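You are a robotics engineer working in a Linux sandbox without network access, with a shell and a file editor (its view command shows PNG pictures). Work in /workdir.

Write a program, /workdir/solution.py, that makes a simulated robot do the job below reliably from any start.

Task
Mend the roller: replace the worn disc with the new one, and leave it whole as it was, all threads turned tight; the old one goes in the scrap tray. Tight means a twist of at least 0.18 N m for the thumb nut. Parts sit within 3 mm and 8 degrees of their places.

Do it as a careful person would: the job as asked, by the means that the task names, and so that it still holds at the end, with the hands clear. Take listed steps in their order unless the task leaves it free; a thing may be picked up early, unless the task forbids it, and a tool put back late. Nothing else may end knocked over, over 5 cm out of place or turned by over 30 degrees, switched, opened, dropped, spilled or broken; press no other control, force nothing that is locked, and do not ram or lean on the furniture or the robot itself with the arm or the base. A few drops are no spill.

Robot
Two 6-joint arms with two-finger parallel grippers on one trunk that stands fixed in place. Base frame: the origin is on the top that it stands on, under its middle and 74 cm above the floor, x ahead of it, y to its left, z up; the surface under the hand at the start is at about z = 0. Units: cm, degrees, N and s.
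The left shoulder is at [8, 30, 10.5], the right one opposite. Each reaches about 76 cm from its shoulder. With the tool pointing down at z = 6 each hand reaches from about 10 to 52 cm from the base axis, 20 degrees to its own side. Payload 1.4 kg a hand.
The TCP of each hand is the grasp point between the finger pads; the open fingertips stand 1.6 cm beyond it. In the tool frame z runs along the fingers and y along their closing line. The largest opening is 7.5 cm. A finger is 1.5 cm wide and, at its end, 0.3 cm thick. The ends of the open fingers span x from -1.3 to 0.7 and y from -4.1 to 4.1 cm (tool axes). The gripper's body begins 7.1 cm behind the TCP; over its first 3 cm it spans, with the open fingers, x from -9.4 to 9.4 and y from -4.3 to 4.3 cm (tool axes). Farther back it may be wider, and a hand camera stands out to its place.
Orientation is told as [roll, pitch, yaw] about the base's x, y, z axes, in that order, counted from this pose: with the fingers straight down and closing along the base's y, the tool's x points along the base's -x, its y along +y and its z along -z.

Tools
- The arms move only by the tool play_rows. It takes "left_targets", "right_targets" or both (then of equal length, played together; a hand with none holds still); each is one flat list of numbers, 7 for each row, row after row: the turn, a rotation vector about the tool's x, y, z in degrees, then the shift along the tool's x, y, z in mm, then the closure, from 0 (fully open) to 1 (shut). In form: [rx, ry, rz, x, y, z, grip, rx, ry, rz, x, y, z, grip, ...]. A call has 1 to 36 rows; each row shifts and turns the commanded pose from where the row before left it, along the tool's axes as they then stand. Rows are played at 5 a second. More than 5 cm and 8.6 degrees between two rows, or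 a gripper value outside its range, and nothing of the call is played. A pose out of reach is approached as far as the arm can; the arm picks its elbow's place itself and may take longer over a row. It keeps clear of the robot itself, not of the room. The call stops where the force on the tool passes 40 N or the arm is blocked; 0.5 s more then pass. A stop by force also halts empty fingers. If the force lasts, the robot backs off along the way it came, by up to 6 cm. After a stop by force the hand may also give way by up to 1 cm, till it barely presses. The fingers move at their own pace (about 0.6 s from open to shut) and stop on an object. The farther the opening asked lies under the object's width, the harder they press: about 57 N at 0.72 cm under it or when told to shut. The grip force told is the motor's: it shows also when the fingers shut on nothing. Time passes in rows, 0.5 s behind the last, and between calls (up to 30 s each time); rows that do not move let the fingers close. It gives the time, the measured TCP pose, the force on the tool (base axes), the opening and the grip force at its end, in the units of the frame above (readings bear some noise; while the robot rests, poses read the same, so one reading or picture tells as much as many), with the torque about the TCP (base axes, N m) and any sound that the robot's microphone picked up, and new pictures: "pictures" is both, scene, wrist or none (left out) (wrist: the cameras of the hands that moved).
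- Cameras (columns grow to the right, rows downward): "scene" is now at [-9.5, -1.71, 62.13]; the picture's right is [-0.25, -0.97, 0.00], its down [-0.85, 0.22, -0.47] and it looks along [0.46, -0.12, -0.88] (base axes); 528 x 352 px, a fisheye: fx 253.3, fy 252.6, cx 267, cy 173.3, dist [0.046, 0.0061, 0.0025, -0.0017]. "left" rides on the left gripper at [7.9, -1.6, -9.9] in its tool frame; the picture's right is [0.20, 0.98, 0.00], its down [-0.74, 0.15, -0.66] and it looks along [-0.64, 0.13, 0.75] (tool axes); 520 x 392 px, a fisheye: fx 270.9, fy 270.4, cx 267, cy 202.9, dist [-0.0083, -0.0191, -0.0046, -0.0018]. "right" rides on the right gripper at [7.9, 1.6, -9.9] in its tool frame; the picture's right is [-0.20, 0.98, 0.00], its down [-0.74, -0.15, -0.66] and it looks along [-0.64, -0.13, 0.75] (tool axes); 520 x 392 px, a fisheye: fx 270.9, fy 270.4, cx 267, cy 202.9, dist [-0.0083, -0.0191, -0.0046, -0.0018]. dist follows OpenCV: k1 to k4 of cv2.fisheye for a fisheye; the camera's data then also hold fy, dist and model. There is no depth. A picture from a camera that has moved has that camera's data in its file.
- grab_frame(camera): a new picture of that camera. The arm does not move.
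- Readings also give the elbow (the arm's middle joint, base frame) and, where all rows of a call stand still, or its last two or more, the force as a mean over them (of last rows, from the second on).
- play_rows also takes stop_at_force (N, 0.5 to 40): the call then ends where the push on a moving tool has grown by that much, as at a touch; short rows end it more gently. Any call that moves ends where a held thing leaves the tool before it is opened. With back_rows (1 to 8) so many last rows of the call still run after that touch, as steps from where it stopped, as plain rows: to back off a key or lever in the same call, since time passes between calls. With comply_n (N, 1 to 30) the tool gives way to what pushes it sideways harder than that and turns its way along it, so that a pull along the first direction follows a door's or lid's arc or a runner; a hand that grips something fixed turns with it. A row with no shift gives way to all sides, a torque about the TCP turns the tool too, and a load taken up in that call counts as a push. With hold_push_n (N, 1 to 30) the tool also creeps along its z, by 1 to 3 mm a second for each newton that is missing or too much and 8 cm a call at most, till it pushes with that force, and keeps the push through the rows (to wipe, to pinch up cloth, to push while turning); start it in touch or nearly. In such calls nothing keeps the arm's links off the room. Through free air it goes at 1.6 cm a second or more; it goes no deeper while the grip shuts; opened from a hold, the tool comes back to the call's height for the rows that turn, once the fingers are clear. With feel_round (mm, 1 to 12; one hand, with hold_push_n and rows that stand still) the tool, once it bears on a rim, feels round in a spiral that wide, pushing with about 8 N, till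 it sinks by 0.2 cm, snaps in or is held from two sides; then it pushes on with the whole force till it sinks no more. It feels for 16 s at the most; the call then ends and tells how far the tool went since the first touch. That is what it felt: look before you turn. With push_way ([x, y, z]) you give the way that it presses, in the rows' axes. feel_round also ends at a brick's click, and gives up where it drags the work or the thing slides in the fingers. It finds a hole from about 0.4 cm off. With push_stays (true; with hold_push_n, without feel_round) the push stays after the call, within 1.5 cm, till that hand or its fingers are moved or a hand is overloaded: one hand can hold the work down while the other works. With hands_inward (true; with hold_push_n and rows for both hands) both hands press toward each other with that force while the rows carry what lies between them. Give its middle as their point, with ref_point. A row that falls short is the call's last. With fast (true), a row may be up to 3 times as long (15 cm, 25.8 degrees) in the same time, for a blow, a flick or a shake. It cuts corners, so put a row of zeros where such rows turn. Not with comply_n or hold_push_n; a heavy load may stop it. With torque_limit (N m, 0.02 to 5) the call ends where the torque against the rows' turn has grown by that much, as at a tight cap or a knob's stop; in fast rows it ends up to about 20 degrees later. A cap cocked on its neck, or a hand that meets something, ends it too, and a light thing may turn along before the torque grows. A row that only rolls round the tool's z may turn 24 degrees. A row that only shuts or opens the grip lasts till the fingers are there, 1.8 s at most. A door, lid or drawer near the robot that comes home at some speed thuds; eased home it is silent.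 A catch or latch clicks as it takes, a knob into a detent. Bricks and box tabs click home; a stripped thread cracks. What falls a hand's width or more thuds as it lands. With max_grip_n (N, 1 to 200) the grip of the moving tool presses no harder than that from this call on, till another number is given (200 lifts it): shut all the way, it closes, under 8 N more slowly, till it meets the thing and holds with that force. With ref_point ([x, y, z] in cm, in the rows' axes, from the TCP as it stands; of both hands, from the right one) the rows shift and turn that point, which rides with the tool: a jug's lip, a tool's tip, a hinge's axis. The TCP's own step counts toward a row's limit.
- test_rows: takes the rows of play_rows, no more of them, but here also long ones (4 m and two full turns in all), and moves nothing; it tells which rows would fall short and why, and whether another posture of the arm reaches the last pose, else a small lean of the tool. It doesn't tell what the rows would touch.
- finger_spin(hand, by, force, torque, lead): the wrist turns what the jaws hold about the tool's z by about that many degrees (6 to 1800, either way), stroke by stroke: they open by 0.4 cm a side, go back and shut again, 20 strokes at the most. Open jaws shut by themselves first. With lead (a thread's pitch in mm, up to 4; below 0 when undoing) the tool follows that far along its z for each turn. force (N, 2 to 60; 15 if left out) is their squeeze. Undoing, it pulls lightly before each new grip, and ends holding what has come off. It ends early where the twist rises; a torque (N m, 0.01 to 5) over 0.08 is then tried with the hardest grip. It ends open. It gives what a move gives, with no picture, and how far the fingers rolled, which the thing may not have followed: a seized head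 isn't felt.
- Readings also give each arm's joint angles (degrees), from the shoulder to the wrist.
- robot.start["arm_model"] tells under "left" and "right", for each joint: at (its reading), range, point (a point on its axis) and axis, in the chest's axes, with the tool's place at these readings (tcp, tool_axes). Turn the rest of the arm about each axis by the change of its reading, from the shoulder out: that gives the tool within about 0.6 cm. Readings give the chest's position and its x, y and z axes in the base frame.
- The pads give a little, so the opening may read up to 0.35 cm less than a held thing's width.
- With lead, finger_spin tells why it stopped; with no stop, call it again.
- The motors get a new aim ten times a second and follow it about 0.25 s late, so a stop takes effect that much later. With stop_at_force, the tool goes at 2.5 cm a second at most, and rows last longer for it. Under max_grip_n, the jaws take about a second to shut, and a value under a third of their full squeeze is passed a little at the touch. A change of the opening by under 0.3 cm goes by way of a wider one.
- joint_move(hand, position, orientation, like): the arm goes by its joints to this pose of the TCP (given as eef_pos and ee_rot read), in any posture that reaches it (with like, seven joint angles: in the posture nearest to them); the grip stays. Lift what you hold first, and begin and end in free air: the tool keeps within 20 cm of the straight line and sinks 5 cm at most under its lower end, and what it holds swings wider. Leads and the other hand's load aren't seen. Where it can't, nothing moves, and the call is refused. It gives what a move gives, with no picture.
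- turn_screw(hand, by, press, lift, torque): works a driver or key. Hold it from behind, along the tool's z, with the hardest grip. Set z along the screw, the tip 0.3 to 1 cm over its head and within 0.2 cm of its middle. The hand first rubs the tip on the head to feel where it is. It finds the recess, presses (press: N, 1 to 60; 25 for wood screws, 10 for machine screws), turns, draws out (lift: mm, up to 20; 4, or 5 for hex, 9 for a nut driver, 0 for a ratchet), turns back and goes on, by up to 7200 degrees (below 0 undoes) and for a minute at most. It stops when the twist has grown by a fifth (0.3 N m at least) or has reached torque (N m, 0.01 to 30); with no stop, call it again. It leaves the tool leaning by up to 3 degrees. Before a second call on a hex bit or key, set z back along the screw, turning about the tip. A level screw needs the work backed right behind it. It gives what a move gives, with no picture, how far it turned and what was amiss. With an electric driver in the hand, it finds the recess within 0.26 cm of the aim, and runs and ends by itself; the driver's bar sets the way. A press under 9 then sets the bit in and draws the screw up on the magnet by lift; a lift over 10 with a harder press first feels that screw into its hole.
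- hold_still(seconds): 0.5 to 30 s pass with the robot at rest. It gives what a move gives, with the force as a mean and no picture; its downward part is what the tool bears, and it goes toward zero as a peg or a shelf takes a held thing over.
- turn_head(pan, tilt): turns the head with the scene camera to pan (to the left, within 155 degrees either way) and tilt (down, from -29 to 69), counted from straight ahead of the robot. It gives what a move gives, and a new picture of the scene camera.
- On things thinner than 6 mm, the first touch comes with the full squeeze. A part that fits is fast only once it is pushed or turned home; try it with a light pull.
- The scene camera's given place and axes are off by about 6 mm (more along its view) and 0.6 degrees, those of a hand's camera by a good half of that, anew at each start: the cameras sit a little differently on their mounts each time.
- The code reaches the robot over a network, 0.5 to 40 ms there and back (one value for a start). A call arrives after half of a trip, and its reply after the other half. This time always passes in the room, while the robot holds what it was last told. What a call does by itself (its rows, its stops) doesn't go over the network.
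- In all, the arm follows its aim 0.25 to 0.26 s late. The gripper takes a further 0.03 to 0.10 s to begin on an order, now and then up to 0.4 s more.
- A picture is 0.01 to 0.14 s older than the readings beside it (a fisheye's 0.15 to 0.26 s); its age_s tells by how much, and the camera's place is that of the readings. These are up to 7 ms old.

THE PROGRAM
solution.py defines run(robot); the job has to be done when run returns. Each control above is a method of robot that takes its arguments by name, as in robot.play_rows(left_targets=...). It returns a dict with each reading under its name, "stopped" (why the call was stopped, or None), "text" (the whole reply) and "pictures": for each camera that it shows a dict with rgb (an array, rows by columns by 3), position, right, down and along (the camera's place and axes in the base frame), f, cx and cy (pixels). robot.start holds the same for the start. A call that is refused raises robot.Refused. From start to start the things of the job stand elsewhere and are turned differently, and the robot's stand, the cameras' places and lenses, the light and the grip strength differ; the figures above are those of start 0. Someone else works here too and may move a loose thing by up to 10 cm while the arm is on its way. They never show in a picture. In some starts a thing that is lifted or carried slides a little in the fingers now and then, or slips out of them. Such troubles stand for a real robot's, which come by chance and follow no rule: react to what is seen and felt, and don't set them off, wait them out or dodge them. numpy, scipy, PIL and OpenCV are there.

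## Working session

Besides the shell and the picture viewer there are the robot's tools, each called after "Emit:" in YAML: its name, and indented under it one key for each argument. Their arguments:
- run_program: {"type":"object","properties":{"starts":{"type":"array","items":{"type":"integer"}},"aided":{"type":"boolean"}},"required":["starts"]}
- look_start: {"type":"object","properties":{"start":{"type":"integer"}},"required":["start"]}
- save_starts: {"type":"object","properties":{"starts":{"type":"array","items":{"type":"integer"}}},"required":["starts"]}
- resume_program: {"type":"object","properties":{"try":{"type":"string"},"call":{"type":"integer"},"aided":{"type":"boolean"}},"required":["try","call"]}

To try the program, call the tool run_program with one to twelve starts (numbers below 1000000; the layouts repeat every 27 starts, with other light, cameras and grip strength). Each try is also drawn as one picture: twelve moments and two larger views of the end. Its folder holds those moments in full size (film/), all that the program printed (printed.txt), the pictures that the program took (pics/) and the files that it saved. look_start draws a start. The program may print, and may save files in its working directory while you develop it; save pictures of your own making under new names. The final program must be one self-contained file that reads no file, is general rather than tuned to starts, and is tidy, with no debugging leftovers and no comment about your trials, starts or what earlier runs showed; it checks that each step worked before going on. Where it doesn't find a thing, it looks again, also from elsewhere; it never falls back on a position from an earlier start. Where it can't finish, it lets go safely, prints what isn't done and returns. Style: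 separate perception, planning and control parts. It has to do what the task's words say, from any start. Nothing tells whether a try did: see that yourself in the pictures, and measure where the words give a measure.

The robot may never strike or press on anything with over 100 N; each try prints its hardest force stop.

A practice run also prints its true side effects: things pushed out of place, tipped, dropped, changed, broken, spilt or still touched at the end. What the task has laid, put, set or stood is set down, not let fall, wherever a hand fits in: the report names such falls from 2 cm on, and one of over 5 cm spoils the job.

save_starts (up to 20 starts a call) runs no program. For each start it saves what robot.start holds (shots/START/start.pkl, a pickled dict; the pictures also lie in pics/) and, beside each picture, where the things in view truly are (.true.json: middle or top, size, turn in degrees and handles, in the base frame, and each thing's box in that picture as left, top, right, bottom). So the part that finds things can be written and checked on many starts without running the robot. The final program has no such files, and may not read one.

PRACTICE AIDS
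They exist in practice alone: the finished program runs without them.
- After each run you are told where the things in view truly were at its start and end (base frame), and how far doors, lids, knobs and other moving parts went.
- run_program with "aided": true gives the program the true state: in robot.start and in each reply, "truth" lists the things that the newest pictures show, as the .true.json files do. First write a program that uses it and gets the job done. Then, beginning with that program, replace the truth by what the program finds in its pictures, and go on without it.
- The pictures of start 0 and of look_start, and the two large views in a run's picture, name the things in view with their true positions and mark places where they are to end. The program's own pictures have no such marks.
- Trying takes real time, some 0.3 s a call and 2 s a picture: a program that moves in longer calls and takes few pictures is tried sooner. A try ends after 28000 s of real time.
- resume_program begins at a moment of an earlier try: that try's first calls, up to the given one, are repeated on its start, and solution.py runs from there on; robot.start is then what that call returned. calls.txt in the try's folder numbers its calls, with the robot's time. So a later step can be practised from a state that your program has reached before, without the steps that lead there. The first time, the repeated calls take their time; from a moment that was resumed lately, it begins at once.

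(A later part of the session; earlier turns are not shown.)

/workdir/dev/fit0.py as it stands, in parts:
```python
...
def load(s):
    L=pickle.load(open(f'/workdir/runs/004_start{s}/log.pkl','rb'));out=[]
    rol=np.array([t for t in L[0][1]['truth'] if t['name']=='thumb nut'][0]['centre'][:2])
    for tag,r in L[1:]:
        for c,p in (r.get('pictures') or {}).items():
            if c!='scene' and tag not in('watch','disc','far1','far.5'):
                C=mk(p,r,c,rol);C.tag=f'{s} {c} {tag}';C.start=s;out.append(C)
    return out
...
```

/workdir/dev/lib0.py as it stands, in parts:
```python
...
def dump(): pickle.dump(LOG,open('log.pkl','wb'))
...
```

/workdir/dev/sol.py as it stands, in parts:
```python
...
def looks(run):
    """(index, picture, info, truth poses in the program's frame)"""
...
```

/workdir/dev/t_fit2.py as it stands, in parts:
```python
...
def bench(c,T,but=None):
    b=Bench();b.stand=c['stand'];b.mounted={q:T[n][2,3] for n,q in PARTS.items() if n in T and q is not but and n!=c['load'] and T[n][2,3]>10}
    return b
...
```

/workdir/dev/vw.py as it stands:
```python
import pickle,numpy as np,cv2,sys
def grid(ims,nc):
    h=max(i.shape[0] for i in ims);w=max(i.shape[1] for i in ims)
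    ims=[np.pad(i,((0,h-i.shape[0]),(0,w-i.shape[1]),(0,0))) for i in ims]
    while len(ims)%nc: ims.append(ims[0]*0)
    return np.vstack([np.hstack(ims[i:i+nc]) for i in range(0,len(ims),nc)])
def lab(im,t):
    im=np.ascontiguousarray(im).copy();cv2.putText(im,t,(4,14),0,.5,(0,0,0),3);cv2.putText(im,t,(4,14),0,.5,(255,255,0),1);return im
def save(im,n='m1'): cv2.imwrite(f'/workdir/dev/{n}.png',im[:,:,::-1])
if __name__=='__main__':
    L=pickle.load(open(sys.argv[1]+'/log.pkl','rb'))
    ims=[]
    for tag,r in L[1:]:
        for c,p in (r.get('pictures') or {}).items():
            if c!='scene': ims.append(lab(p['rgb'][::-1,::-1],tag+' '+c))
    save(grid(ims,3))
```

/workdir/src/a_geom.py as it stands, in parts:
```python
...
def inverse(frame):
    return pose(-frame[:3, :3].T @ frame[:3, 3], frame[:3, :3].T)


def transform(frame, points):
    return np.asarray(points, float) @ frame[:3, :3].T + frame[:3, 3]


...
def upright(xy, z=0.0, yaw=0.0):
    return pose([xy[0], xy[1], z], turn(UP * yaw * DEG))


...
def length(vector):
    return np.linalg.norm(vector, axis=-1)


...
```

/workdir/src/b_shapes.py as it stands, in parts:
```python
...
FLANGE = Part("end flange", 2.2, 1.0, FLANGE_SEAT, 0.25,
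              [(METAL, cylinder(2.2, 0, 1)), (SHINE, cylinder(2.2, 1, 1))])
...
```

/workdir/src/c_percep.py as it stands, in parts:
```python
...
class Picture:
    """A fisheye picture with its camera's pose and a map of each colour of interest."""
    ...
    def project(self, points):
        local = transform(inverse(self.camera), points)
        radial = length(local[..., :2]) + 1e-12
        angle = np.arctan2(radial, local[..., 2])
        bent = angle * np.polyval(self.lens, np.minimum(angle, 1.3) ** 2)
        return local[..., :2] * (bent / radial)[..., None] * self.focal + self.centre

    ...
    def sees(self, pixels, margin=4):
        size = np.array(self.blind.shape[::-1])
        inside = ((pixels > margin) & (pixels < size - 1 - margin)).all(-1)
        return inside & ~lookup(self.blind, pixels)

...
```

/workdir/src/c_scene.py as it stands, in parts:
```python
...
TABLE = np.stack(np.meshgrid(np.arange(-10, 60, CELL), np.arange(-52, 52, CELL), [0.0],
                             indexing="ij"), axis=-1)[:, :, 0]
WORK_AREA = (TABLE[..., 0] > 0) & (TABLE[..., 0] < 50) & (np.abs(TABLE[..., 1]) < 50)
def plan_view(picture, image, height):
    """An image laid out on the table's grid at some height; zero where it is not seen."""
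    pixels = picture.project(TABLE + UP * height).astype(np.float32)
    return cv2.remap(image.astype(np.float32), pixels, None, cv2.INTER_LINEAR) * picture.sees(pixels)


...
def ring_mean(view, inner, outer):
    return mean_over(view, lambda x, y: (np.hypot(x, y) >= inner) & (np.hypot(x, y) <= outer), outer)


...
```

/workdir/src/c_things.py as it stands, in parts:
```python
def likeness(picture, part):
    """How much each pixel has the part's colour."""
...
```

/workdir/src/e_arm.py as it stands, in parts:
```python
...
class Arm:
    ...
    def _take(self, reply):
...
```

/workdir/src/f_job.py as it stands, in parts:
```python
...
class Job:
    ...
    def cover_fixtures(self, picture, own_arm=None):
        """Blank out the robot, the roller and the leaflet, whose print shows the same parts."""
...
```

```bash
cd /workdir/dev; cat > t_fl.py <<'E'
# pictures in which a loose flange is in view, with the program's masks
from sol import *
import re,io
class Dummy: pass
def loadjob(d):
    f=sorted(glob.glob(d+'/ck_*.pkl'))[0];key,n,index,data=pickle.load(open(f,'rb'))
    class U(pickle.Unpickler):
        def persistent_load(s,i): return Dummy() if i=='robot' else globals()[i]
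    return U(io.BytesIO(data)).load()
out=[]
for d in sorted(glob.glob('/workdir/runs/01[23568]_*')):
    run=os.path.basename(d);t=open(d+'/notes.txt').read()
    idx=sorted({int(x) for x in re.findall(r'\[(\d+)\] blob ',t)});L=pickle.load(open(d+'/log.pkl','rb'));C=pickle.load(open(d+'/cams.pkl','rb'))
    job=loadjob(d);K={k[0]:k for k in looks(run)}
    rol=[t for t in L[0][2]['truth'] if t['name']=='thumb nut'][0]['centre'];W=job.bench.stand@inverse(upright(rol))
    fl=None
    for i,l in enumerate(L):
        r=l[2]
        for s,a in job.arms.items():
            if s+'_joint angles' in r: a._take(r)
        if i not in idx: continue
        fl=[x for x in r.get('truth') or [] if x['name']=='end flange']
        if not fl or fl[0]['centre'][2]>4: continue
        if 'scene' in r['pictures']: p=Picture(r['pictures']['scene']);own=None
        else:
            p=K[i][1];own=job.arms[C[i]['side']]
            if C[i]['tool'][2,3]<12.5: continue
        raw=copy(p);p=job.cover_fixtures(copy(p),own)
        out.append((run,i,own is None,dict(r['pictures']['scene' if own is None else own.side]),p.camera,raw.blind,p.blind,transform(W,fl[0]['centre']),fl[0]['tilt'],job.bench.stand,job.bench.tray))
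pickle.dump(out,open('fl.pkl','wb'));print(len(out),sum(o[2] for o in out))
E
python3 t_fl.py; cat > t_fl2.py <<'E'
from sol import *
D=pickle.load(open('fl.pkl','rb'));R=[]
for run,i,head,data,cam,b0,b1,c,tilt,stand,tray in D:
    p=Picture(data);p.camera=cam;p.blind=b1
    view=plan_view(p,likeness(p,FLANGE),.6);tint=ring_mean(view,.5,2)-np.maximum(ring_mean(view,2.7,4.2),0)
    g=plan_view(p,p.balanced.mean(2),1.0);seen=g>0
    face=ring_mean(g,.8,1.8);rough=np.sqrt(np.maximum(ring_mean(g*g,.8,1.8)-face**2,0))
    hole=(face-ring_mean(g,0,.3)-2*rough)*(ring_mean(seen.astype(np.float32),0,1.8)>.99)*(face>.6)
    near=length((TABLE-c)[...,:2])<2;far=WORK_AREA&(length((TABLE-c)[...,:2])>4)
    R.append((head,tilt%180,p.sees(p.project(c)),tint[near].max(initial=0),tint[far].max(),hole[near].max(initial=0),hole[far].max()))
    if R[-1][2] and (R[-1][3]<max(.2,R[-1][4])): print(run,i,np.array(R[-1]),c)
R=np.array(R)
for h in (1,0):
    r=R[(R[:,0]==h)&(R[:,2]>0)&(R[:,1]<5)];print(h,len(r),(R[:,0]==h).sum());print(np.percentile(r[:,3:],[0,10,50,90,100],axis=0).T)
E
python3 t_fl2.py
```

```text
118 65
018_start10 219 [ 1.    0.    1.    0.01  0.04 -0.    0.  ] [39.93 15.47  0.5 ]
018_start10 220 [ 1.    0.    1.    0.04  0.06 -0.    0.  ] [39.93 15.47  0.5 ]
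018_start10 221 [ 1.    0.    1.    0.01  0.07 -0.    0.01] [39.93 15.47  0.5 ]
018_start10 225 [ 0.    0.    1.    0.17  0.49 -0.    0.01] [39.93 15.47  0.5 ]
018_start10 234 [ 0.    0.    1.    0.01  0.17 -0.    0.  ] [39.93 15.47  0.5 ]
018_start10 236 [0.   0.   1.   0.08 0.29 0.56 0.01] [39.93 15.47  0.5 ]
018_start10 253 [0.   0.   1.   0.08 0.19 0.   0.  ] [39.93 15.47  0.5 ]
018_start11 348 [ 0.  90.   1.   0.   0.6  0.   0. ] [25.18 62.91  2.2 ]
018_start4 196 [ 1.    0.    1.    0.23  0.23 -0.    0.01] [ 43.01 -13.1    0.5 ]
018_start4 203 [ 1.    0.    1.    0.14  0.05 -0.    0.01] [ 43.01 -13.1    0.5 ]
018_start4 261 [ 1.    0.    1.    0.16  0.27 -0.    0.  ] [43.26 -3.8   0.5 ]
018_start4 269 [ 1.    0.    1.    0.2   0.29 -0.    0.01] [43.26 -3.8   0.5 ]
018_start9 292 [ 1.   90.    1.    0.04  0.2  -0.    0.15] [13.91  4.15  2.2 ]
018_start9 293 [ 1.   90.    1.    0.    0.16 -0.    0.01] [13.91  4.15  2.2 ]
018_start9 294 [ 1.   90.    1.    0.16  0.41 -0.    0.01] [13.91  4.15  2.2 ]
018_start9 301 [ 0.   90.    1.    0.23  0.29  0.08  0.  ] [13.91  4.15  2.2 ]
018_start9 308 [ 0.   90.    1.    0.3   0.33  0.08  0.01] [13.91  4.15  2.2 ]
018_start9 317 [ 0.   90.    1.    0.16  0.39  0.08  0.02] [13.91  4.15  2.2 ]
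018_start9 331 [ 0.   90.    1.    0.2   0.31  0.15  0.01] [13.91  4.15  2.2 ]
018_start9 340 [ 0.   90.    1.    0.17  0.26 -0.    0.01] [13.91  4.15  2.2 ]
1 53 65
[[0.01 0.21 0.5  0.61 0.95]
 [0.04 0.05 0.18 0.27 0.29]
 [0.   0.   0.23 0.38 0.47]
 [0.   0.   0.01 0.01 0.15]]
0 25 53
[[0.01 0.12 0.37 0.63 0.66]
 [0.05 0.1  0.19 0.39 0.49]
 [0.   0.   0.38 0.55 0.7 ]
 [0.   0.   0.   0.06 0.22]]
```

```bash
cd /workdir; ls; ls src dev runs; wc -l src/*.py; cat build.sh
```

```text
__pycache__
build.sh
dev
pics
runs
shots
solution.py
src
src_v1
start0
dev:
a.png
b.png
cal0.py
cam.py
crop.py
dg.py
dg.sh
dims.py
dr.sh
e1.py
e2.py
ed.py
fing.py
fing2.py
fing3.py
fing4.py
fit0.py
fit2.pkl
fl.pkl
kin.py
lib0.py
ln.sh
m1.png
m2.png
mkset.py
mont.py
o1.txt
o2.txt
pics.py
poses.pkl
replay.py
set.pkl
sol.py
t_bias.py
t_bore.py
t_find.py
t_fing.py
t_fing2.py
t_fit2.py
t_fl.py
t_fl2.py
t_hang.py
t_lean.py
t_mask.py
t_nut.py
t_over.py
t_part.py
t_rows.py
t_scene.py
t_shaft.py
t_stiff.py
t_survey.py
t_tray.py
t_tray2.py
t_tray3.py
tq.py
vw.py
z1.py
z2.py
z3.py
z4.py
z5.py

runs:
003_start0
004_start11
004_start15
004_start17
004_start21
005_start0
006_start0
006_start13
006_start24
006_start3
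007_start0
008_start0
009_start0
009_start11
009_start13
009_start19
009_start20
009_start24
009_start3
009_start5
010_start0
010_start1
010_start10
010_start11
010_start19
010_start2
010_start4
010_start5
010_start6
010_start7
010_start8
010_start9
011_start0
012_start12
012_start14
012_start15
012_start16
012_start17
012_start18
012_start21
012_start22
012_start23
012_start25
012_start26
012_start4
013_start0
013_start1
013_start2
013_start3
013_start5
013_start7
014_start15
015_start40
015_start41
015_start42
015_start43
015_start44
015_start45
015_start46
015_start47
015_start48
015_start49
015_start50
015_start51
016_start1
016_start13
016_start20
016_start24
016_start3
016_start47
016_start5
016_start7
017_start41
018_start0
018_start10
018_start11
018_start2
018_start4
018_start6
018_start8
018_start9

src:
a_geom.py
b_shapes.py
c_percep.py
c_scene.py
c_things.py
d_plan.py
e_arm.py
f_job.py
x1.py
x2.py
x3.py
x4.py
x5.py
x6.py
x7.py
x8.py
x9.py
z_dev.py
  123 src/a_geom.py
  107 src/b_shapes.py
  224 src/c_percep.py
   96 src/c_scene.py
  129 src/c_things.py
  336 src/d_plan.py
  243 src/e_arm.py
  525 src/f_job.py
   29 src/x1.py
   45 src/x2.py
   14 src/x3.py
   13 src/x4.py
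   17 src/x5.py
   21 src/x6.py
   19 src/x7.py
   12 src/x8.py
   21 src/x9.py
   58 src/z_dev.py
 2032 total
#!/bin/bash
# build.sh MAIN [final | checkpoint files...]: dev build keeps #DEV lines and the recorder
cd /workdir/src
M=$1; shift
if [ "$1" = final ]; then cat a_geom.py b_shapes.py c_*.py d_plan.py e_arm.py $M | grep -v '#DEV' > ../solution.py
else cat a_geom.py b_shapes.py c_*.py d_plan.py e_arm.py $M z_dev.py > ../solution.py
  cd ..; python3 -c "import sys;print('_CK =',{f:open(f,'rb').read().hex() for f in sys.argv[1:]})" "$@" >> solution.py; fi
python3 -m py_compile /workdir/solution.py
```

```bash
cd /workdir/src; cat a_geom.py b_shapes.py c_percep.py
```

```text
"""Mend the roller: take off nut, flange and worn disc, fit the new disc, close it up again.

Lengths are in cm. A pose is a 4 x 4 matrix in the base frame; a twist is a shift and a
rotation vector (radians) about a named point. The roller's stand is the landmark: each hand
camera is located against it, which calibrates the arm that carries the camera.
"""
from contextlib import suppress
from copy import copy
from dataclasses import dataclass
from functools import partial

import cv2
import numpy as np
from scipy.spatial.distance import cdist
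from scipy.spatial.transform import Rotation


class Trouble(Exception):
    """A step that could not be done."""


class Slip(Trouble):
    """A part is not in the fingers where it should be."""


# ======================================================================================
# Geometry
# ======================================================================================

DEG = np.pi / 180
UP = np.array([0.0, 0.0, 1.0])
TOOL_DOWN = np.diag([-1.0, 1.0, -1.0])


def pose(position=(0, 0, 0), axes=np.eye(3)):
    result = np.eye(4)
    result[:3, :3], result[:3, 3] = axes, position
    return result


def inverse(frame):
    return pose(-frame[:3, :3].T @ frame[:3, 3], frame[:3, :3].T)


def transform(frame, points):
    return np.asarray(points, float) @ frame[:3, :3].T + frame[:3, 3]


def turn(vector):
    return cv2.Rodrigues(np.asarray(vector, float))[0]


def turn_of(axes):
    return Rotation.from_matrix(axes).as_rotvec()


def euler(roll, pitch, yaw):
    return Rotation.from_euler("xyz", [roll, pitch, yaw], degrees=True).as_matrix()


def upright(xy, z=0.0, yaw=0.0):
    return pose([xy[0], xy[1], z], turn(UP * yaw * DEG))


def shifted(frame, shift):
    return pose(shift) @ frame


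def turned(frame, vector, centre):
    axes = turn(vector)
    return pose(centre - axes @ centre, axes) @ frame


def twisted(frame, twist):
    """The frame after a twist about its own origin."""
    return pose(frame[:3, 3] + twist[:3], turn(twist[3:]) @ frame[:3, :3])


def twist_between(first, second):
    return np.r_[second[:3, 3] - first[:3, 3], turn_of(second[:3, :3] @ first[:3, :3].T)]


def bearing(vector):
    return np.arctan2(vector[1], vector[0]) / DEG


def heading(yaw):
    return np.array([np.cos(yaw * DEG), np.sin(yaw * DEG), 0.0])


def wrap(angle, period=360):
    return (angle + period / 2) % period - period / 2


def tilt_of(frame):
    return np.arccos(np.clip(frame[2, 2], -1, 1)) / DEG


def is_upright(frame):
    return tilt_of(frame) < 10


def length(vector):
    return np.linalg.norm(vector, axis=-1)


def spread(xy, z, tilt, yaw):
    """Covariance of a twist from its standard deviations in cm and degrees."""
    return np.diag(np.square([xy, xy, z, tilt * DEG, tilt * DEG, yaw * DEG]))


def first_good(candidates, rate, enough):
    """The first candidate that rates well enough, else the best one; and its rating."""
    best = None, -np.inf
    for candidate in candidates:
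        rating = rate(candidate)
        if rating >= enough:
            return candidate, rating
        if rating > best[1]:
            best = candidate, rating
    return best


# ======================================================================================
# Shapes: each is a list of convex solids, given as (colour, corner points)
# ======================================================================================

BACKDROP, GREEN, ORANGE, DARK, RED, METAL, SHINE, WHITE, UNSURE = range(9)

DISC_SEAT, FLANGE_SEAT, NUT_SEAT, STUD_TOP = 10.6, 12.6, 13.6, 15.0
TRAY_HALF, TRAY_FLOOR, TRAY_RIM = (7.5, 6.0), 0.4, 3.5
PLATE_HALF, PLATE_TOP = (3.97, 4.47), 1.2
LEAFLET_HALF_WIDTH = 21
NUT_COLLAR = 0.6


def lathe(*profile, sides=40):
    """Corner points of a body of revolution from (radius, height) pairs."""
    angle = np.arange(sides) * 2 * np.pi / sides
    return np.vstack([np.c_[r * np.cos(angle), r * np.sin(angle), np.full(sides, z)]
                      for r, z in profile])


def cylinder(radius, low, high, sides=40):
    return lathe((radius, low), (radius, high), sides=sides)


def box(half_x, half_y, low, high):
    return np.array([[x, y, z] for x in (-half_x, half_x) for y in (-half_y, half_y)
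                     for z in (low, high)])


def placed(shape, frame):
    return [(colour, transform(frame, points)) for colour, points in shape]


def disc_shape():
    spoke = lathe((0.275, 1.5), (0.19, 2.79), sides=10)[:, [2, 0, 1]]
    return [(ORANGE, cylinder(1.66, 0, 2))] + [
        (ORANGE, transform(upright((0, 0), z, yaw), spoke))
        for yaw in range(10, 360, 20) for z in (0.35, 1.0, 1.65)]


def stand_shape():
    """The stand with the two lower discs and their spacers, which stay on."""
    (x, y), top, bevel = PLATE_HALF, PLATE_TOP, 0.19
    plate = np.vstack([box(x, y - bevel, bevel, top - bevel), box(x - bevel, y, bevel, top - bevel),
                       box(x - bevel, y - bevel, 0, top)])
    shape = [(GREEN, plate), (GREEN, box(1.16, 6.68, 0, 0.48)),
             (GREEN, lathe((2.49, top), (2.2, 4.18))), (WHITE, cylinder(2.18, 4.18, 5))]
    shape += [(WHITE, cylinder(0.45, 0.48, 0.79, 16) + [0, y, 0]) for y in (-5.73, 5.73)]
    for z in (5.0, 7.8):
        shape += placed(disc_shape() + [(WHITE, cylinder(1.55, 2, 2.8))], pose(UP * z))
    return shape


def finger_shape(opening):
    """Both fingers in the tool frame."""
    tip = [[0.7, 0, 1.42], [0.7, 0.28, 1.42], [-0.46, 0, 1.4], [-0.46, 0.28, 1.4]]
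    waist = [[0.7, 0.1, -0.9], [0.7, 0.76, -1.22], [-2.68, 0.1, -0.9]]
    root = [[0.7, 2.53, -5.47], [-5.72, 0.25, -4.9], [1.0, 0.3, -6.2], [0.7, 2.53, -6.2],
            [-6.0, 0.3, -7.0]]
    return [(DARK, (np.array(points) + [0, opening / 2, 0]) * [1, side, 1])
            for side in (-1, 1) for points in (tip + waist, waist + root)]


@dataclass(eq=False)
class Part:
    """A round part; its own frame has its origin in the middle of its underside."""
    name: str
    radius: float
    height: float
    seat: float        # height of its underside on the roller
    tip_height: float  # how far above its underside the fingertips end when they hold it
    shape: list

    @property
    def opening(self):
        """How wide the fingers are when they pass round it."""
        return min(2 * self.radius + 2, 7.5)

    def middle(self, frame):
        return transform(frame, UP * self.height / 2)

    def clearance(self, tilt):
        """How high its middle is above what it rests on, when its axis is tilted."""
        return self.radius * abs(np.sin(tilt * DEG)) + self.height / 2 * abs(np.cos(tilt * DEG))

    def bottom(self, frame):
        return self.middle(frame)[2] - self.clearance(tilt_of(frame))


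def vague(part):
    """A shape that stands for a part whose outline is not to be relied on."""
    return [(UNSURE, cylinder(part.radius + 0.2, -0.2, part.height + 0.1))]


NUT = Part("thumb nut", 1.72, 1.8, NUT_SEAT, 0.45,
           [(DARK, cylinder(1.0, 0, NUT_COLLAR)), (DARK, cylinder(1.74, NUT_COLLAR, 1.8))])
FLANGE = Part("end flange", 2.2, 1.0, FLANGE_SEAT, 0.25,
              [(METAL, cylinder(2.2, 0, 1)), (SHINE, cylinder(2.2, 1, 1))])
WORN_DISC = Part("worn disc", 2.8, 2.0, DISC_SEAT, 0.7, [(UNSURE, cylinder(2.9, 0, 2))])
NEW_DISC = Part("new disc", 2.8, 2.0, DISC_SEAT, 0.5, disc_shape())
STAND = stand_shape()
TRAY = [(RED, np.vstack([cylinder(0.8, 0, TRAY_RIM, 16) + corner
                         for corner in box(TRAY_HALF[0] - 0.8, TRAY_HALF[1] - 0.8, 0, 0)]))]
LEAFLET = [(UNSURE, np.array([[x, side * (LEAFLET_HALF_WIDTH + 1), z] for side in (-1, 1)
                              for x, z in ((0.5, 0), (13.5, 26.5), (19.5, 0))]))]


# ======================================================================================
# Perception
# ======================================================================================

SUBPIXELS = 3
EDGE_NOISE = 0.6  # px; generous, as neighbouring edge points err alike
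COLOUR_CODE = np.vstack([np.zeros(4), np.eye(4), np.zeros((4, 4))])
COLOUR_CODE[DARK] = -0.5, -0.5, 1, -0.5  # dark, and of no colour


class Picture:
    """A fisheye picture with its camera's pose and a map of each colour of interest."""

    def __init__(self, data):
        self.rgb = np.asarray(data["rgb"])
        self.focal = np.array([data["f"], data.get("fy", data["f"])])
        self.centre = np.array([data["cx"], data["cy"]])
        self.lens = np.r_[np.asarray(data["dist"])[::-1], 1.0]
        axes = np.array([data["right"], data["down"], data["along"]]).T
        self.camera = pose(data["position"], Rotation.from_matrix(axes).as_matrix())
        self.located = False  # whether the camera's pose has been checked against the landmark
        self.smooth = cv2.GaussianBlur(self.rgb.astype(np.float32), (0, 0), 0.6)
        rows, columns = np.indices(self.rgb.shape[:2])
        off_centre = np.hypot(rows - rows.mean(), columns - columns.mean())
        vignette = (self.smooth.max(2) < 20) & (off_centre > 0.46 * columns.shape[1])
        self.blind = cv2.dilate(vignette.astype(np.uint8), np.ones((7, 7))) > 0
        self.colours = self._colour_maps()

    def _colour_maps(self):
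        """How green, orange, dark and red each pixel is, the pale surroundings being white."""
        grey = self.smooth.mean(2)
        pale = (grey >= np.percentile(grey, 60)) & (grey <= np.percentile(grey, 90))
        self.balanced = self.smooth / np.median(self.smooth[pale], axis=0)
        r, g, b = np.moveaxis(self.balanced, 2, 0)
        green = ((g - r) / (g + r + 0.1) - 0.03) / 0.08
        warm = np.clip(((r - g) / (r + g + 0.1) - 0.08) / 0.17, 0, 1)
        dark = 1.6 * np.log(0.78 / (self.balanced.mean(2) + 0.03))
        red = warm * np.clip((0.16 - (g - b) / (np.abs(r - b) + 0.02)) / 0.08, 0, 1)
        return np.clip(np.dstack([green, warm, dark, red]), 0, [1, 1, 3, 1]).astype(np.float32)

    def project(self, points):
        local = transform(inverse(self.camera), points)
        radial = length(local[..., :2]) + 1e-12
        angle = np.arctan2(radial, local[..., 2])
        bent = angle * np.polyval(self.lens, np.minimum(angle, 1.3) ** 2)
        return local[..., :2] * (bent / radial)[..., None] * self.focal + self.centre

    def rays(self, pixels):
        flat = (np.asarray(pixels, float) - self.centre) / self.focal
        angle = bent = length(flat) + 1e-12
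        for _ in range(10):
            angle = bent / np.polyval(self.lens, angle ** 2)
        local = np.concatenate([flat * (np.sin(angle) / bent)[..., None],
                                np.cos(angle)[..., None]], axis=-1)
        return local @ self.camera[:3, :3].T

    def in_line_with(self, point, height):
        """The point at some height that is seen in the same place as the given one."""
        view = point - self.camera[:3, 3]
        return point + view * (height - point[2]) / view[2]

    def sees(self, pixels, margin=4):
        size = np.array(self.blind.shape[::-1])
        inside = ((pixels > margin) & (pixels < size - 1 - margin)).all(-1)
        return inside & ~lookup(self.blind, pixels)

    def cover(self, shape, margin):
        """Disregard what lies within margin pixels of a shape."""
        covered = (Drawing(self, shape).colours() != BACKDROP).astype(np.uint8)
        self.blind = self.blind | (cv2.dilate(covered, np.ones((2 * margin + 1,) * 2)) > 0)


def lookup(image, pixels):
    index = np.round(pixels).astype(int)
    return image[np.clip(index[..., 1], 0, image.shape[0] - 1),
                 np.clip(index[..., 0], 0, image.shape[1] - 1)]


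@dataclass
class Outline:
    """Points on the visible borders between solids of unlike colour."""
    points: np.ndarray
    pixels: np.ndarray
    normals: np.ndarray
    inner: np.ndarray
    outer: np.ndarray


class Drawing:
    """A shape as a picture's camera would see it."""

    def __init__(self, picture, shape):
        self.picture = picture
        self.colour_of = np.array([BACKDROP] + [colour for colour, _ in shape])
        self.solids = np.zeros(np.multiply(picture.blind.shape, SUBPIXELS), np.uint16)
        corners = np.vstack([points for _, points in shape])
        first = np.cumsum([0] + [len(points) for _, points in shape])
        local = transform(inverse(picture.camera), corners)
        flat = (local[:, :2] / np.maximum(local[:, 2:], 0.1)).astype(np.float32)
        pixels = picture.project(corners)
        samples = [np.zeros((0, 7))]
        # Of stacked solids, those nearer to the camera's height hide the others.
        height_gap = [abs(points[:, 2].mean() - picture.camera[2, 3]) for _, points in shape]
        for i in np.argsort(height_gap, kind="stable")[::-1]:
            if local[first[i]:first[i + 1], 2].min() < 0.1:
                continue
            hull = first[i] + cv2.convexHull(flat[first[i]:first[i + 1]], returnPoints=False)[:, 0]
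            hull = np.append(hull, hull[0])
            run = np.append(0, np.cumsum(length(np.diff(pixels[hull], axis=0))))
            sides = np.diff(corners[hull], axis=0)
            along = np.interp(np.arange(0.5, run[-1], 2.0), run, np.arange(len(hull)))
            side = along.astype(int)
            points = corners[hull[side]] + (along - side)[:, None] * sides[side]
            samples.append(np.column_stack([points, sides[side], np.full(len(side), i + 1)]))
            polygon = pixels[hull[:-1]]
            if run[-1] > 150:  # the lens bends long sides
                order = np.argsort(np.append(np.arange(len(sides)), along))
                polygon = np.vstack([polygon, picture.project(points)])[order]
            cv2.fillPoly(self.solids, [np.round(8 * self._fine(polygon)).astype(np.int32)],
                         int(i) + 1, shift=3)
        self.samples = np.vstack(samples)

    @staticmethod
    def _fine(pixels):
        return pixels * SUBPIXELS + SUBPIXELS // 2

    def colours(self):
        return self.colour_of[self.solids[1::SUBPIXELS, 1::SUBPIXELS]]

    def outline(self, count):
        """The outline of the first count solids; the others only hide them."""
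        samples = self.samples[self.samples[:, 6] <= count]
        points, solid = samples[:, :3], samples[:, 6].astype(int)
        pixels = self.picture.project(points)
        tangents = self.picture.project(points + 1e-3 * samples[:, 3:6]) - pixels
        normals = tangents[:, ::-1] * [1, -1] / (length(tangents)[:, None] + 1e-15)
        deep, near, out, far = (lookup(self.solids, self._fine(pixels + step * normals))
                                for step in (-2, -0.5, 0.7, 2))
        inner, outer = self.colour_of[solid], self.colour_of[out]
        keep = ((near == solid) & (self.colour_of[deep] == inner) & (self.colour_of[far] == outer)
                & (inner != outer) & (inner != UNSURE) & (outer != UNSURE)
                & self.picture.sees(pixels))
        return Outline(points[keep], pixels[keep], normals[keep], inner[keep], outer[keep])


def find_edges(picture, outline, reach):
    """Distance along each normal to the picture's best matching edge, and its weight."""
    steps = np.arange(-reach - 2, reach + 2.01, 0.5)
    probes = (outline.pixels[:, None] + steps[:, None] * outline.normals[:, None])
    probes = probes.astype(np.float32)
    rgb = cv2.remap(picture.smooth, probes, None, cv2.INTER_CUBIC)
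    colours = cv2.remap(picture.colours, probes, None, cv2.INTER_LINEAR)
    contrast = COLOUR_CODE[outline.inner] - COLOUR_CODE[outline.outer]
    likeness = np.einsum("nsk,nk->ns", colours, contrast)
    fitting = np.clip(likeness[:, :-8] - likeness[:, 8:], 0, 1)
    fitting[np.isin(outline.inner, (METAL, SHINE)) & ~contrast.any(1)] = 1
    slope = length(rgb[:, 2:] - rgb[:, :-2])[:, 2:-2]
    before, here, after = slope[:, :-2], slope[:, 1:-1], slope[:, 2:]
    steps = steps[4:-4]
    score = np.sqrt(here) * fitting * (here >= before) * (here >= after)
    score *= np.exp(-0.5 * (steps / reach) ** 2)
    best = np.arange(len(score)), score.argmax(1)
    bend = np.minimum(before[best] - 2 * here[best] + after[best], -1e-6)
    offset = steps[best[1]] + 0.25 * (before[best] - after[best]) / bend
    weight = (score[best] > 0) * (fitting[best] > 0.25) * np.clip((here[best] - 3) / 25, 0, 1)
    return np.where(weight > 0, offset, 0), weight


@dataclass
class Fit:
    frame: np.ndarray
    covariance: np.ndarray  # of a twist about the frame's origin
    matched: int            # outline points that lie on an edge of the picture
    share: float            # their share of all visible outline points


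def fit_shape(pictures, shape, prior, covariance, reaches, others=(), start=None):
    """Move a shape until its outline lies on the edges in the pictures."""
    frame = prior if start is None else start
    stiffness, visible = np.linalg.inv(covariance), 1
    for reach in reaches:
        rows = [np.zeros((0, 8))]
        for picture in pictures:
            outline = Drawing(picture, placed(shape, frame) + list(others)).outline(len(shape))
            if len(outline.points):
                moves = picture.project(outline.points + 1e-4 * np.eye(3)[:, None])
                by_shift = ((moves - outline.pixels) * outline.normals).sum(2).T / 1e-4
                by_turn = np.cross(outline.points - frame[:3, 3], by_shift)
                rows.append(np.column_stack([by_shift, by_turn,
                                             *find_edges(picture, outline, reach)]))
        rows = np.vstack(rows)
        visible = max(visible, len(rows))
        slopes, offset, found = rows[:, :6], rows[:, 6], rows[:, 7]
        pull, twist = stiffness @ twist_between(frame, prior), np.zeros(6)
        for scale in reach / np.array([1, 2, 4, 4, 4]):
            weight = found / (1 + ((offset - slopes @ twist) / scale) ** 2) ** 2
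            weight /= max(EDGE_NOISE, scale) ** 2
            information = stiffness + slopes.T @ (slopes * weight[:, None])
            twist = np.linalg.solve(information, slopes.T @ (weight * offset) + pull)
        frame = twisted(frame, twist)
    matched = int(((found > 0.05) & (np.abs(offset - slopes @ twist) < 0.8)).sum())
    return Fit(frame, np.linalg.inv(information), matched, matched / visible)


def slide_onto_colours(picture, shape, frame, reach):
    """The frame, moved across the view to where the shape's colours match best."""
    drawn = Drawing(picture, placed(shape, frame)).colours()
    left, top, width, height = cv2.boundingRect(cv2.dilate(
        (drawn != BACKDROP).astype(np.uint8), np.ones((17, 17))))
    if not width:
        return frame
    score = 0
    for colour in (GREEN, ORANGE):
        stencil = (drawn == colour).astype(np.float32)
        stencil = (stencil - 0.7 * cv2.blur(stencil, (21, 21)))[top:top + height, left:left + width]
        seen = np.pad(picture.colours[..., colour - 1], reach)
        seen = seen[top:top + height + 2 * reach, left:left + width + 2 * reach]
        score = score + cv2.matchTemplate(seen, stencil, cv2.TM_CCORR)
    middle = transform(frame, np.vstack([points for _, points in shape]).mean(0))
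    eye = picture.camera[:3, 3]
    ray = picture.rays(picture.project(middle) + cv2.minMaxLoc(score)[3] - reach)
    return shifted(frame, eye + ray * length(middle - eye) - middle)
```

```bash
cd /workdir/src; cat c_scene.py c_things.py
```

```text
CELL = 0.25
TABLE = np.stack(np.meshgrid(np.arange(-10, 60, CELL), np.arange(-52, 52, CELL), [0.0],
                             indexing="ij"), axis=-1)[:, :, 0]
WORK_AREA = (TABLE[..., 0] > 0) & (TABLE[..., 0] < 50) & (np.abs(TABLE[..., 1]) < 50)


def plan_view(picture, image, height):
    """An image laid out on the table's grid at some height; zero where it is not seen."""
    pixels = picture.project(TABLE + UP * height).astype(np.float32)
    return cv2.remap(image.astype(np.float32), pixels, None, cv2.INTER_LINEAR) * picture.sees(pixels)


def colour_view(picture, colour, height):
    return plan_view(picture, picture.colours[..., colour - 1], height)


def mean_over(view, region, extent, yaw=0.0):
    """For each cell, a plan view's mean over region(x, y), which is centred on that cell."""
    steps = np.arange(-round(extent / CELL), round(extent / CELL) + 1) * CELL
    offsets = np.stack(np.meshgrid(steps, steps, indexing="ij"), -1) @ turn(UP * yaw * DEG)[:2, :2]
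    kernel = region(offsets[..., 0], offsets[..., 1]).astype(np.float32)
    return cv2.filter2D(view, -1, kernel / kernel.sum(), borderType=cv2.BORDER_CONSTANT)


def ring_mean(view, inner, outer):
    return mean_over(view, lambda x, y: (np.hypot(x, y) >= inner) & (np.hypot(x, y) <= outer), outer)


def best_cell(score):
    cell = np.unravel_index(score.argmax(), score.shape)
    return float(score[cell]), TABLE[cell]


def best_placing(score_for_yaw, yaws):
    (score, point), yaw = max(((best_cell(score_for_yaw(yaw)), yaw) for yaw in yaws),
                              key=lambda found: found[0][0])
    return score, upright(point, 0, yaw)


def find_stand(picture, shape):
    """The stand's pose: a green plate with orange above it."""
    score, point = best_cell(ring_mean(colour_view(picture, GREEN, 1.2), 0, 4)
                             * ring_mean(colour_view(picture, ORANGE, 6.5), 0, 2))
    if score < 0.15:
        return None
    fits = [fit_shape([picture], shape, upright(point, 0, yaw), spread(2, 0.01, 0.01, 20),
                      (8, 6, 4, 3, 2, 2)) for yaw in (0, 45, 90, -45)]
    fit = max(fits, key=lambda candidate: candidate.matched)
    note('stand', score, fit.matched, fit.share, _pp(fit.frame))  #DEV
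    return fit.frame if fit.share > 0.5 else None


def fit_tray(picture, *guesses):
    """The tray's pose; the fit is free to err along the view, and is then put on the table."""
    fits = [fit_shape([picture], TRAY, guess, spread(2, 2, 0.3, 15), (20, 15, 10, 6, 4, 3, 2))
            for guess in guesses]
    fit = max(fits, key=lambda candidate: candidate.share)
    note('tray', fit.matched, fit.share, _pp(fit.frame))  #DEV
    if fit.share < 0.55 or fit.matched < 20:
        return None
    return pose(picture.in_line_with(fit.frame[:3, 3], 0), fit.frame[:3, :3])


def find_tray(picture):
    """The tray's pose: a large red rectangle, which may be partly hidden."""
    view = colour_view(picture, RED, 2) - plan_view(picture, picture.balanced.min(2) > 0.6, 2)

    def score(yaw):
        return mean_over(view, lambda x, y: (abs(x) < TRAY_HALF[0]) & (abs(y) < TRAY_HALF[1]),
                         10, yaw)

    share, frame = best_placing(score, range(0, 180, 10))
    return fit_tray(picture, frame, frame @ upright((0, 0), 0, 90)) if share > 0.3 else None


def clutter_view(picture):
    """The cells of the table's grid that are seen not to be bare."""
    return plan_view(picture, picture.colours.max(2) > 0.9, 0) > 0.5


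def find_leaflet(picture):
    """The middle of the leaflet's front edge: a dark line with print behind it (+x)."""
    detail = cv2.morphologyEx(picture.balanced.min(2), cv2.MORPH_BLACKHAT, np.ones((9, 9)))
    view = plan_view(picture, np.clip(detail / 0.1 - 0.3, 0, 1), 0)

    def score(yaw):
        def band(near, far):
            return mean_over(view, lambda x, y: (x > near) & (x < far)
                             & (np.abs(y) < LEAFLET_HALF_WIDTH), 26, yaw)
        return band(-0.5, 0.5) - 2 * band(-6, -1) + band(1, 14)

    strength, frame = best_placing(score, range(-30, 31, 2))
    note('leaflet', strength, _pp(frame))  #DEV
    return frame if strength > 0.5 else None


def likeness(picture, part):
    """How much each pixel has the part's colour."""
    r, g, b = np.moveaxis(picture.balanced, 2, 0)
    green, warm, dark, red = np.moveaxis(picture.colours.clip(0, 1), 2, 0)
    olive = np.clip(((g - b) / (g + b + 0.1) - 0.05) / 0.08, 0, 1)
    if part is NEW_DISC:
        return warm - red
    if part is WORN_DISC:
        return olive * (1 - warm) * (1 - green)
    if part is NUT:
        return dark * (1 - green) * (1 - warm) * (1 - olive)
    tint = (0.3 * r + 0.7 * b - g) / (g + 0.05)  # bare metal is less green than the bench
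    metal = np.clip(tint / 0.035, -1, 1.5) * (picture.balanced.min(2) > 0.55) * (tint < 0.12)
    return metal - np.maximum(warm, olive)


def face_points(radii, height, count=72):
    return lathe(*[(radius, height) for radius in radii], sides=count).reshape(-1, count, 3)


def colour_match(picture, part, frame):
    """How much of the part's colour there is where its top or its middle would be."""
    like = likeness(picture, part)

    def match(height):
        pixels = picture.project(transform(frame, face_points((0.9, 1.15, 1.4), height)))
        seen = picture.sees(pixels)
        return lookup(like, pixels)[seen].mean() if seen.mean() > 0.3 else 0.0

    return max(match(part.height), match(0.6 * part.height))


def bore_yaw(picture, frame):
    """Where the corners of a disc's hexagonal bore point, in the disc's frame."""
    points = face_points(np.arange(0.3, 1.1, 0.03), NEW_DISC.height)
    pixels = picture.project(transform(frame, points)).astype(np.float32)
    red = cv2.remap(picture.smooth[..., 0], pixels, None, cv2.INTER_LINEAR)
    extent = np.clip((0.92 - red / (np.median(red[-4:]) + 1)) / 0.2, 0, 1).sum(0)
    return -np.angle(np.fft.rfft(extent)[6]) / 6 / DEG


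def wrong_way_up(picture, frame):
    """Whether a nut's black bore shows where it would with the collar on the other side."""
    view = transform(inverse(frame), picture.camera[:3, 3])
    if abs(view[2]) < 0.5 * length(view):  # seen from the side, the outline tells
        return False
    end = NUT.height * (view[2] > 0)
    here, there = (lookup(picture.smooth, picture.project(transform(frame, face))).mean()
                   for face in (face_points((0.1, 0.25), z) for z in (end, end + NUT_COLLAR)))
    return there < 0.7 * here


def fit_part(picture, part, guess, leeway, others=()):
    """The fit of a part that is seen near a guess; leeway is (sideways, up, tilt in degrees)."""
    keyed, axis = part is NEW_DISC, guess[:3, 2]
    covariance = spread(*leeway, 0.01 + 15 * length(axis[:2]))
    covariance[3:, 3:] += keyed * np.outer(axis, axis) * (8 * DEG) ** 2
    searches = [(5, 3, 2, 2)] + [(16, 12, 8, 5, 3, 2, 2)] * (leeway[0] > 0.2)
    fits = (fit_shape([picture], part.shape, guess @ upright((0, 0), 0, yaw), covariance,
                      reaches, others)
            for reaches in searches for yaw in ((0, 7, -7) if keyed else (0,)))
    if part is WORN_DISC:  # too ragged for an outline
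        return Fit(guess, covariance, 0, 1.0) if colour_match(picture, part, guess) > 0.5 else None
    fit, share = first_good(fits, lambda candidate: candidate.share, 0.75)
    colour = colour_match(picture, part, fit.frame)
    note('fit', part.name, fit.matched, share, colour, _pp(fit.frame), twist_between(guess, fit.frame)[:3], bore_yaw(picture, fit.frame) if keyed else '')  #DEV
    clear_outline = share > 0.6 and fit.matched > 45
    if share < 0.5 or fit.matched < 11 or colour <= (0 if clear_outline else 0.2):
        return None
    if keyed:  # the bore's corners point at gaps between the spokes, which are seen more exactly
        fit.frame = fit.frame @ upright((0, 0), 0, 20 * round(bore_yaw(picture, fit.frame) / 20))
    return fit


def spot_part(picture, part, region):
    """The middle of the patch in a region of the table's grid that is most like a part."""
    height = 0.6 * part.height
    view = plan_view(picture, likeness(picture, part), height)
    strength, point = best_cell(region * (
        ring_mean(view, 0.5, 0.9 * part.radius)
        - np.maximum(ring_mean(view, part.radius + 0.5, part.radius + 2), 0)))
    note('blob', part.name, strength, point)  #DEV
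    return point + UP * height if strength > (0.2 if part is FLANGE else 0.35) else None


def stances(picture, part, patch, floor):
    """The poses in which a part may rest at a patch: upright, upside down or on its rim."""
    attitudes = [(0, 0)] + [(90, yaw) for yaw in range(0, 180, 30)]
    if part is NUT:  # the others are alike on both sides
        attitudes += [(tilt + 180, yaw) for tilt, yaw in attitudes]
    for tilt, yaw in attitudes:
        axes = euler(0, tilt, yaw)
        middle = picture.in_line_with(patch, PLATE_TOP + part.clearance(tilt))
        middle = picture.in_line_with(patch, floor(middle) + part.clearance(tilt))
        yield pose(middle - axes[:, 2] * part.height / 2, axes)


def find_part(picture, part, expected, floor):
    """The pose of a part that lies as expected or near there; floor(point) is what bears it."""
    def rating(fit):
        if fit is None or part is NUT and wrong_way_up(picture, fit.frame):
            return 0
        gap = part.bottom(fit.frame) - floor(part.middle(fit.frame))
        return fit.share - np.clip(abs(gap) - 0.15, 0, 0.35)

    patch = spot_part(picture, part, length(TABLE - expected[:3, 3]) < 12)
    guesses = [] if patch is None else list(stances(picture, part, patch, floor))
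    if part is not WORN_DISC:
        guesses.insert(0, expected)
    best = None, 0
    for leeway, enough in (((0.5, 0.4, 0.5), 0.6), ((0.6, 0.6, 20), 0)):
        fits = (fit_part(picture, part, guess, leeway) for guess in guesses)
        best = max(best, first_good(fits, rating, 0.9 if part is NUT else 0.6), key=lambda found: found[1])
        if best[1] > enough:
            note('FOUND', part.name, best[1], part.middle(best[0].frame), tilt_of(best[0].frame), bearing(best[0].frame[:, 2]))  #DEV
            return best[0].frame
    return None


def find_hanging(pictures, part, tip):
    """The pose of a part that hangs askew with the stud's tip caught in its bore."""
    fits = (fit_part(picture, part, pose(tip + 0.4 * (heading(yaw) - UP), euler(0, tilt, yaw)),
                     (0.3, 0.3, 12))
            for picture in pictures for tilt in (30, 60) for yaw in range(0, 360, 30))
    fit, share = first_good(fits, lambda candidate: candidate.share if candidate else 0, 0.85)
    note('HANG', part.name, share, fit and (fit.matched, part.middle(fit.frame), tilt_of(fit.frame), bearing(fit.frame[:, 2])))  #DEV
    return fit.frame if share > 0.65 else None
```

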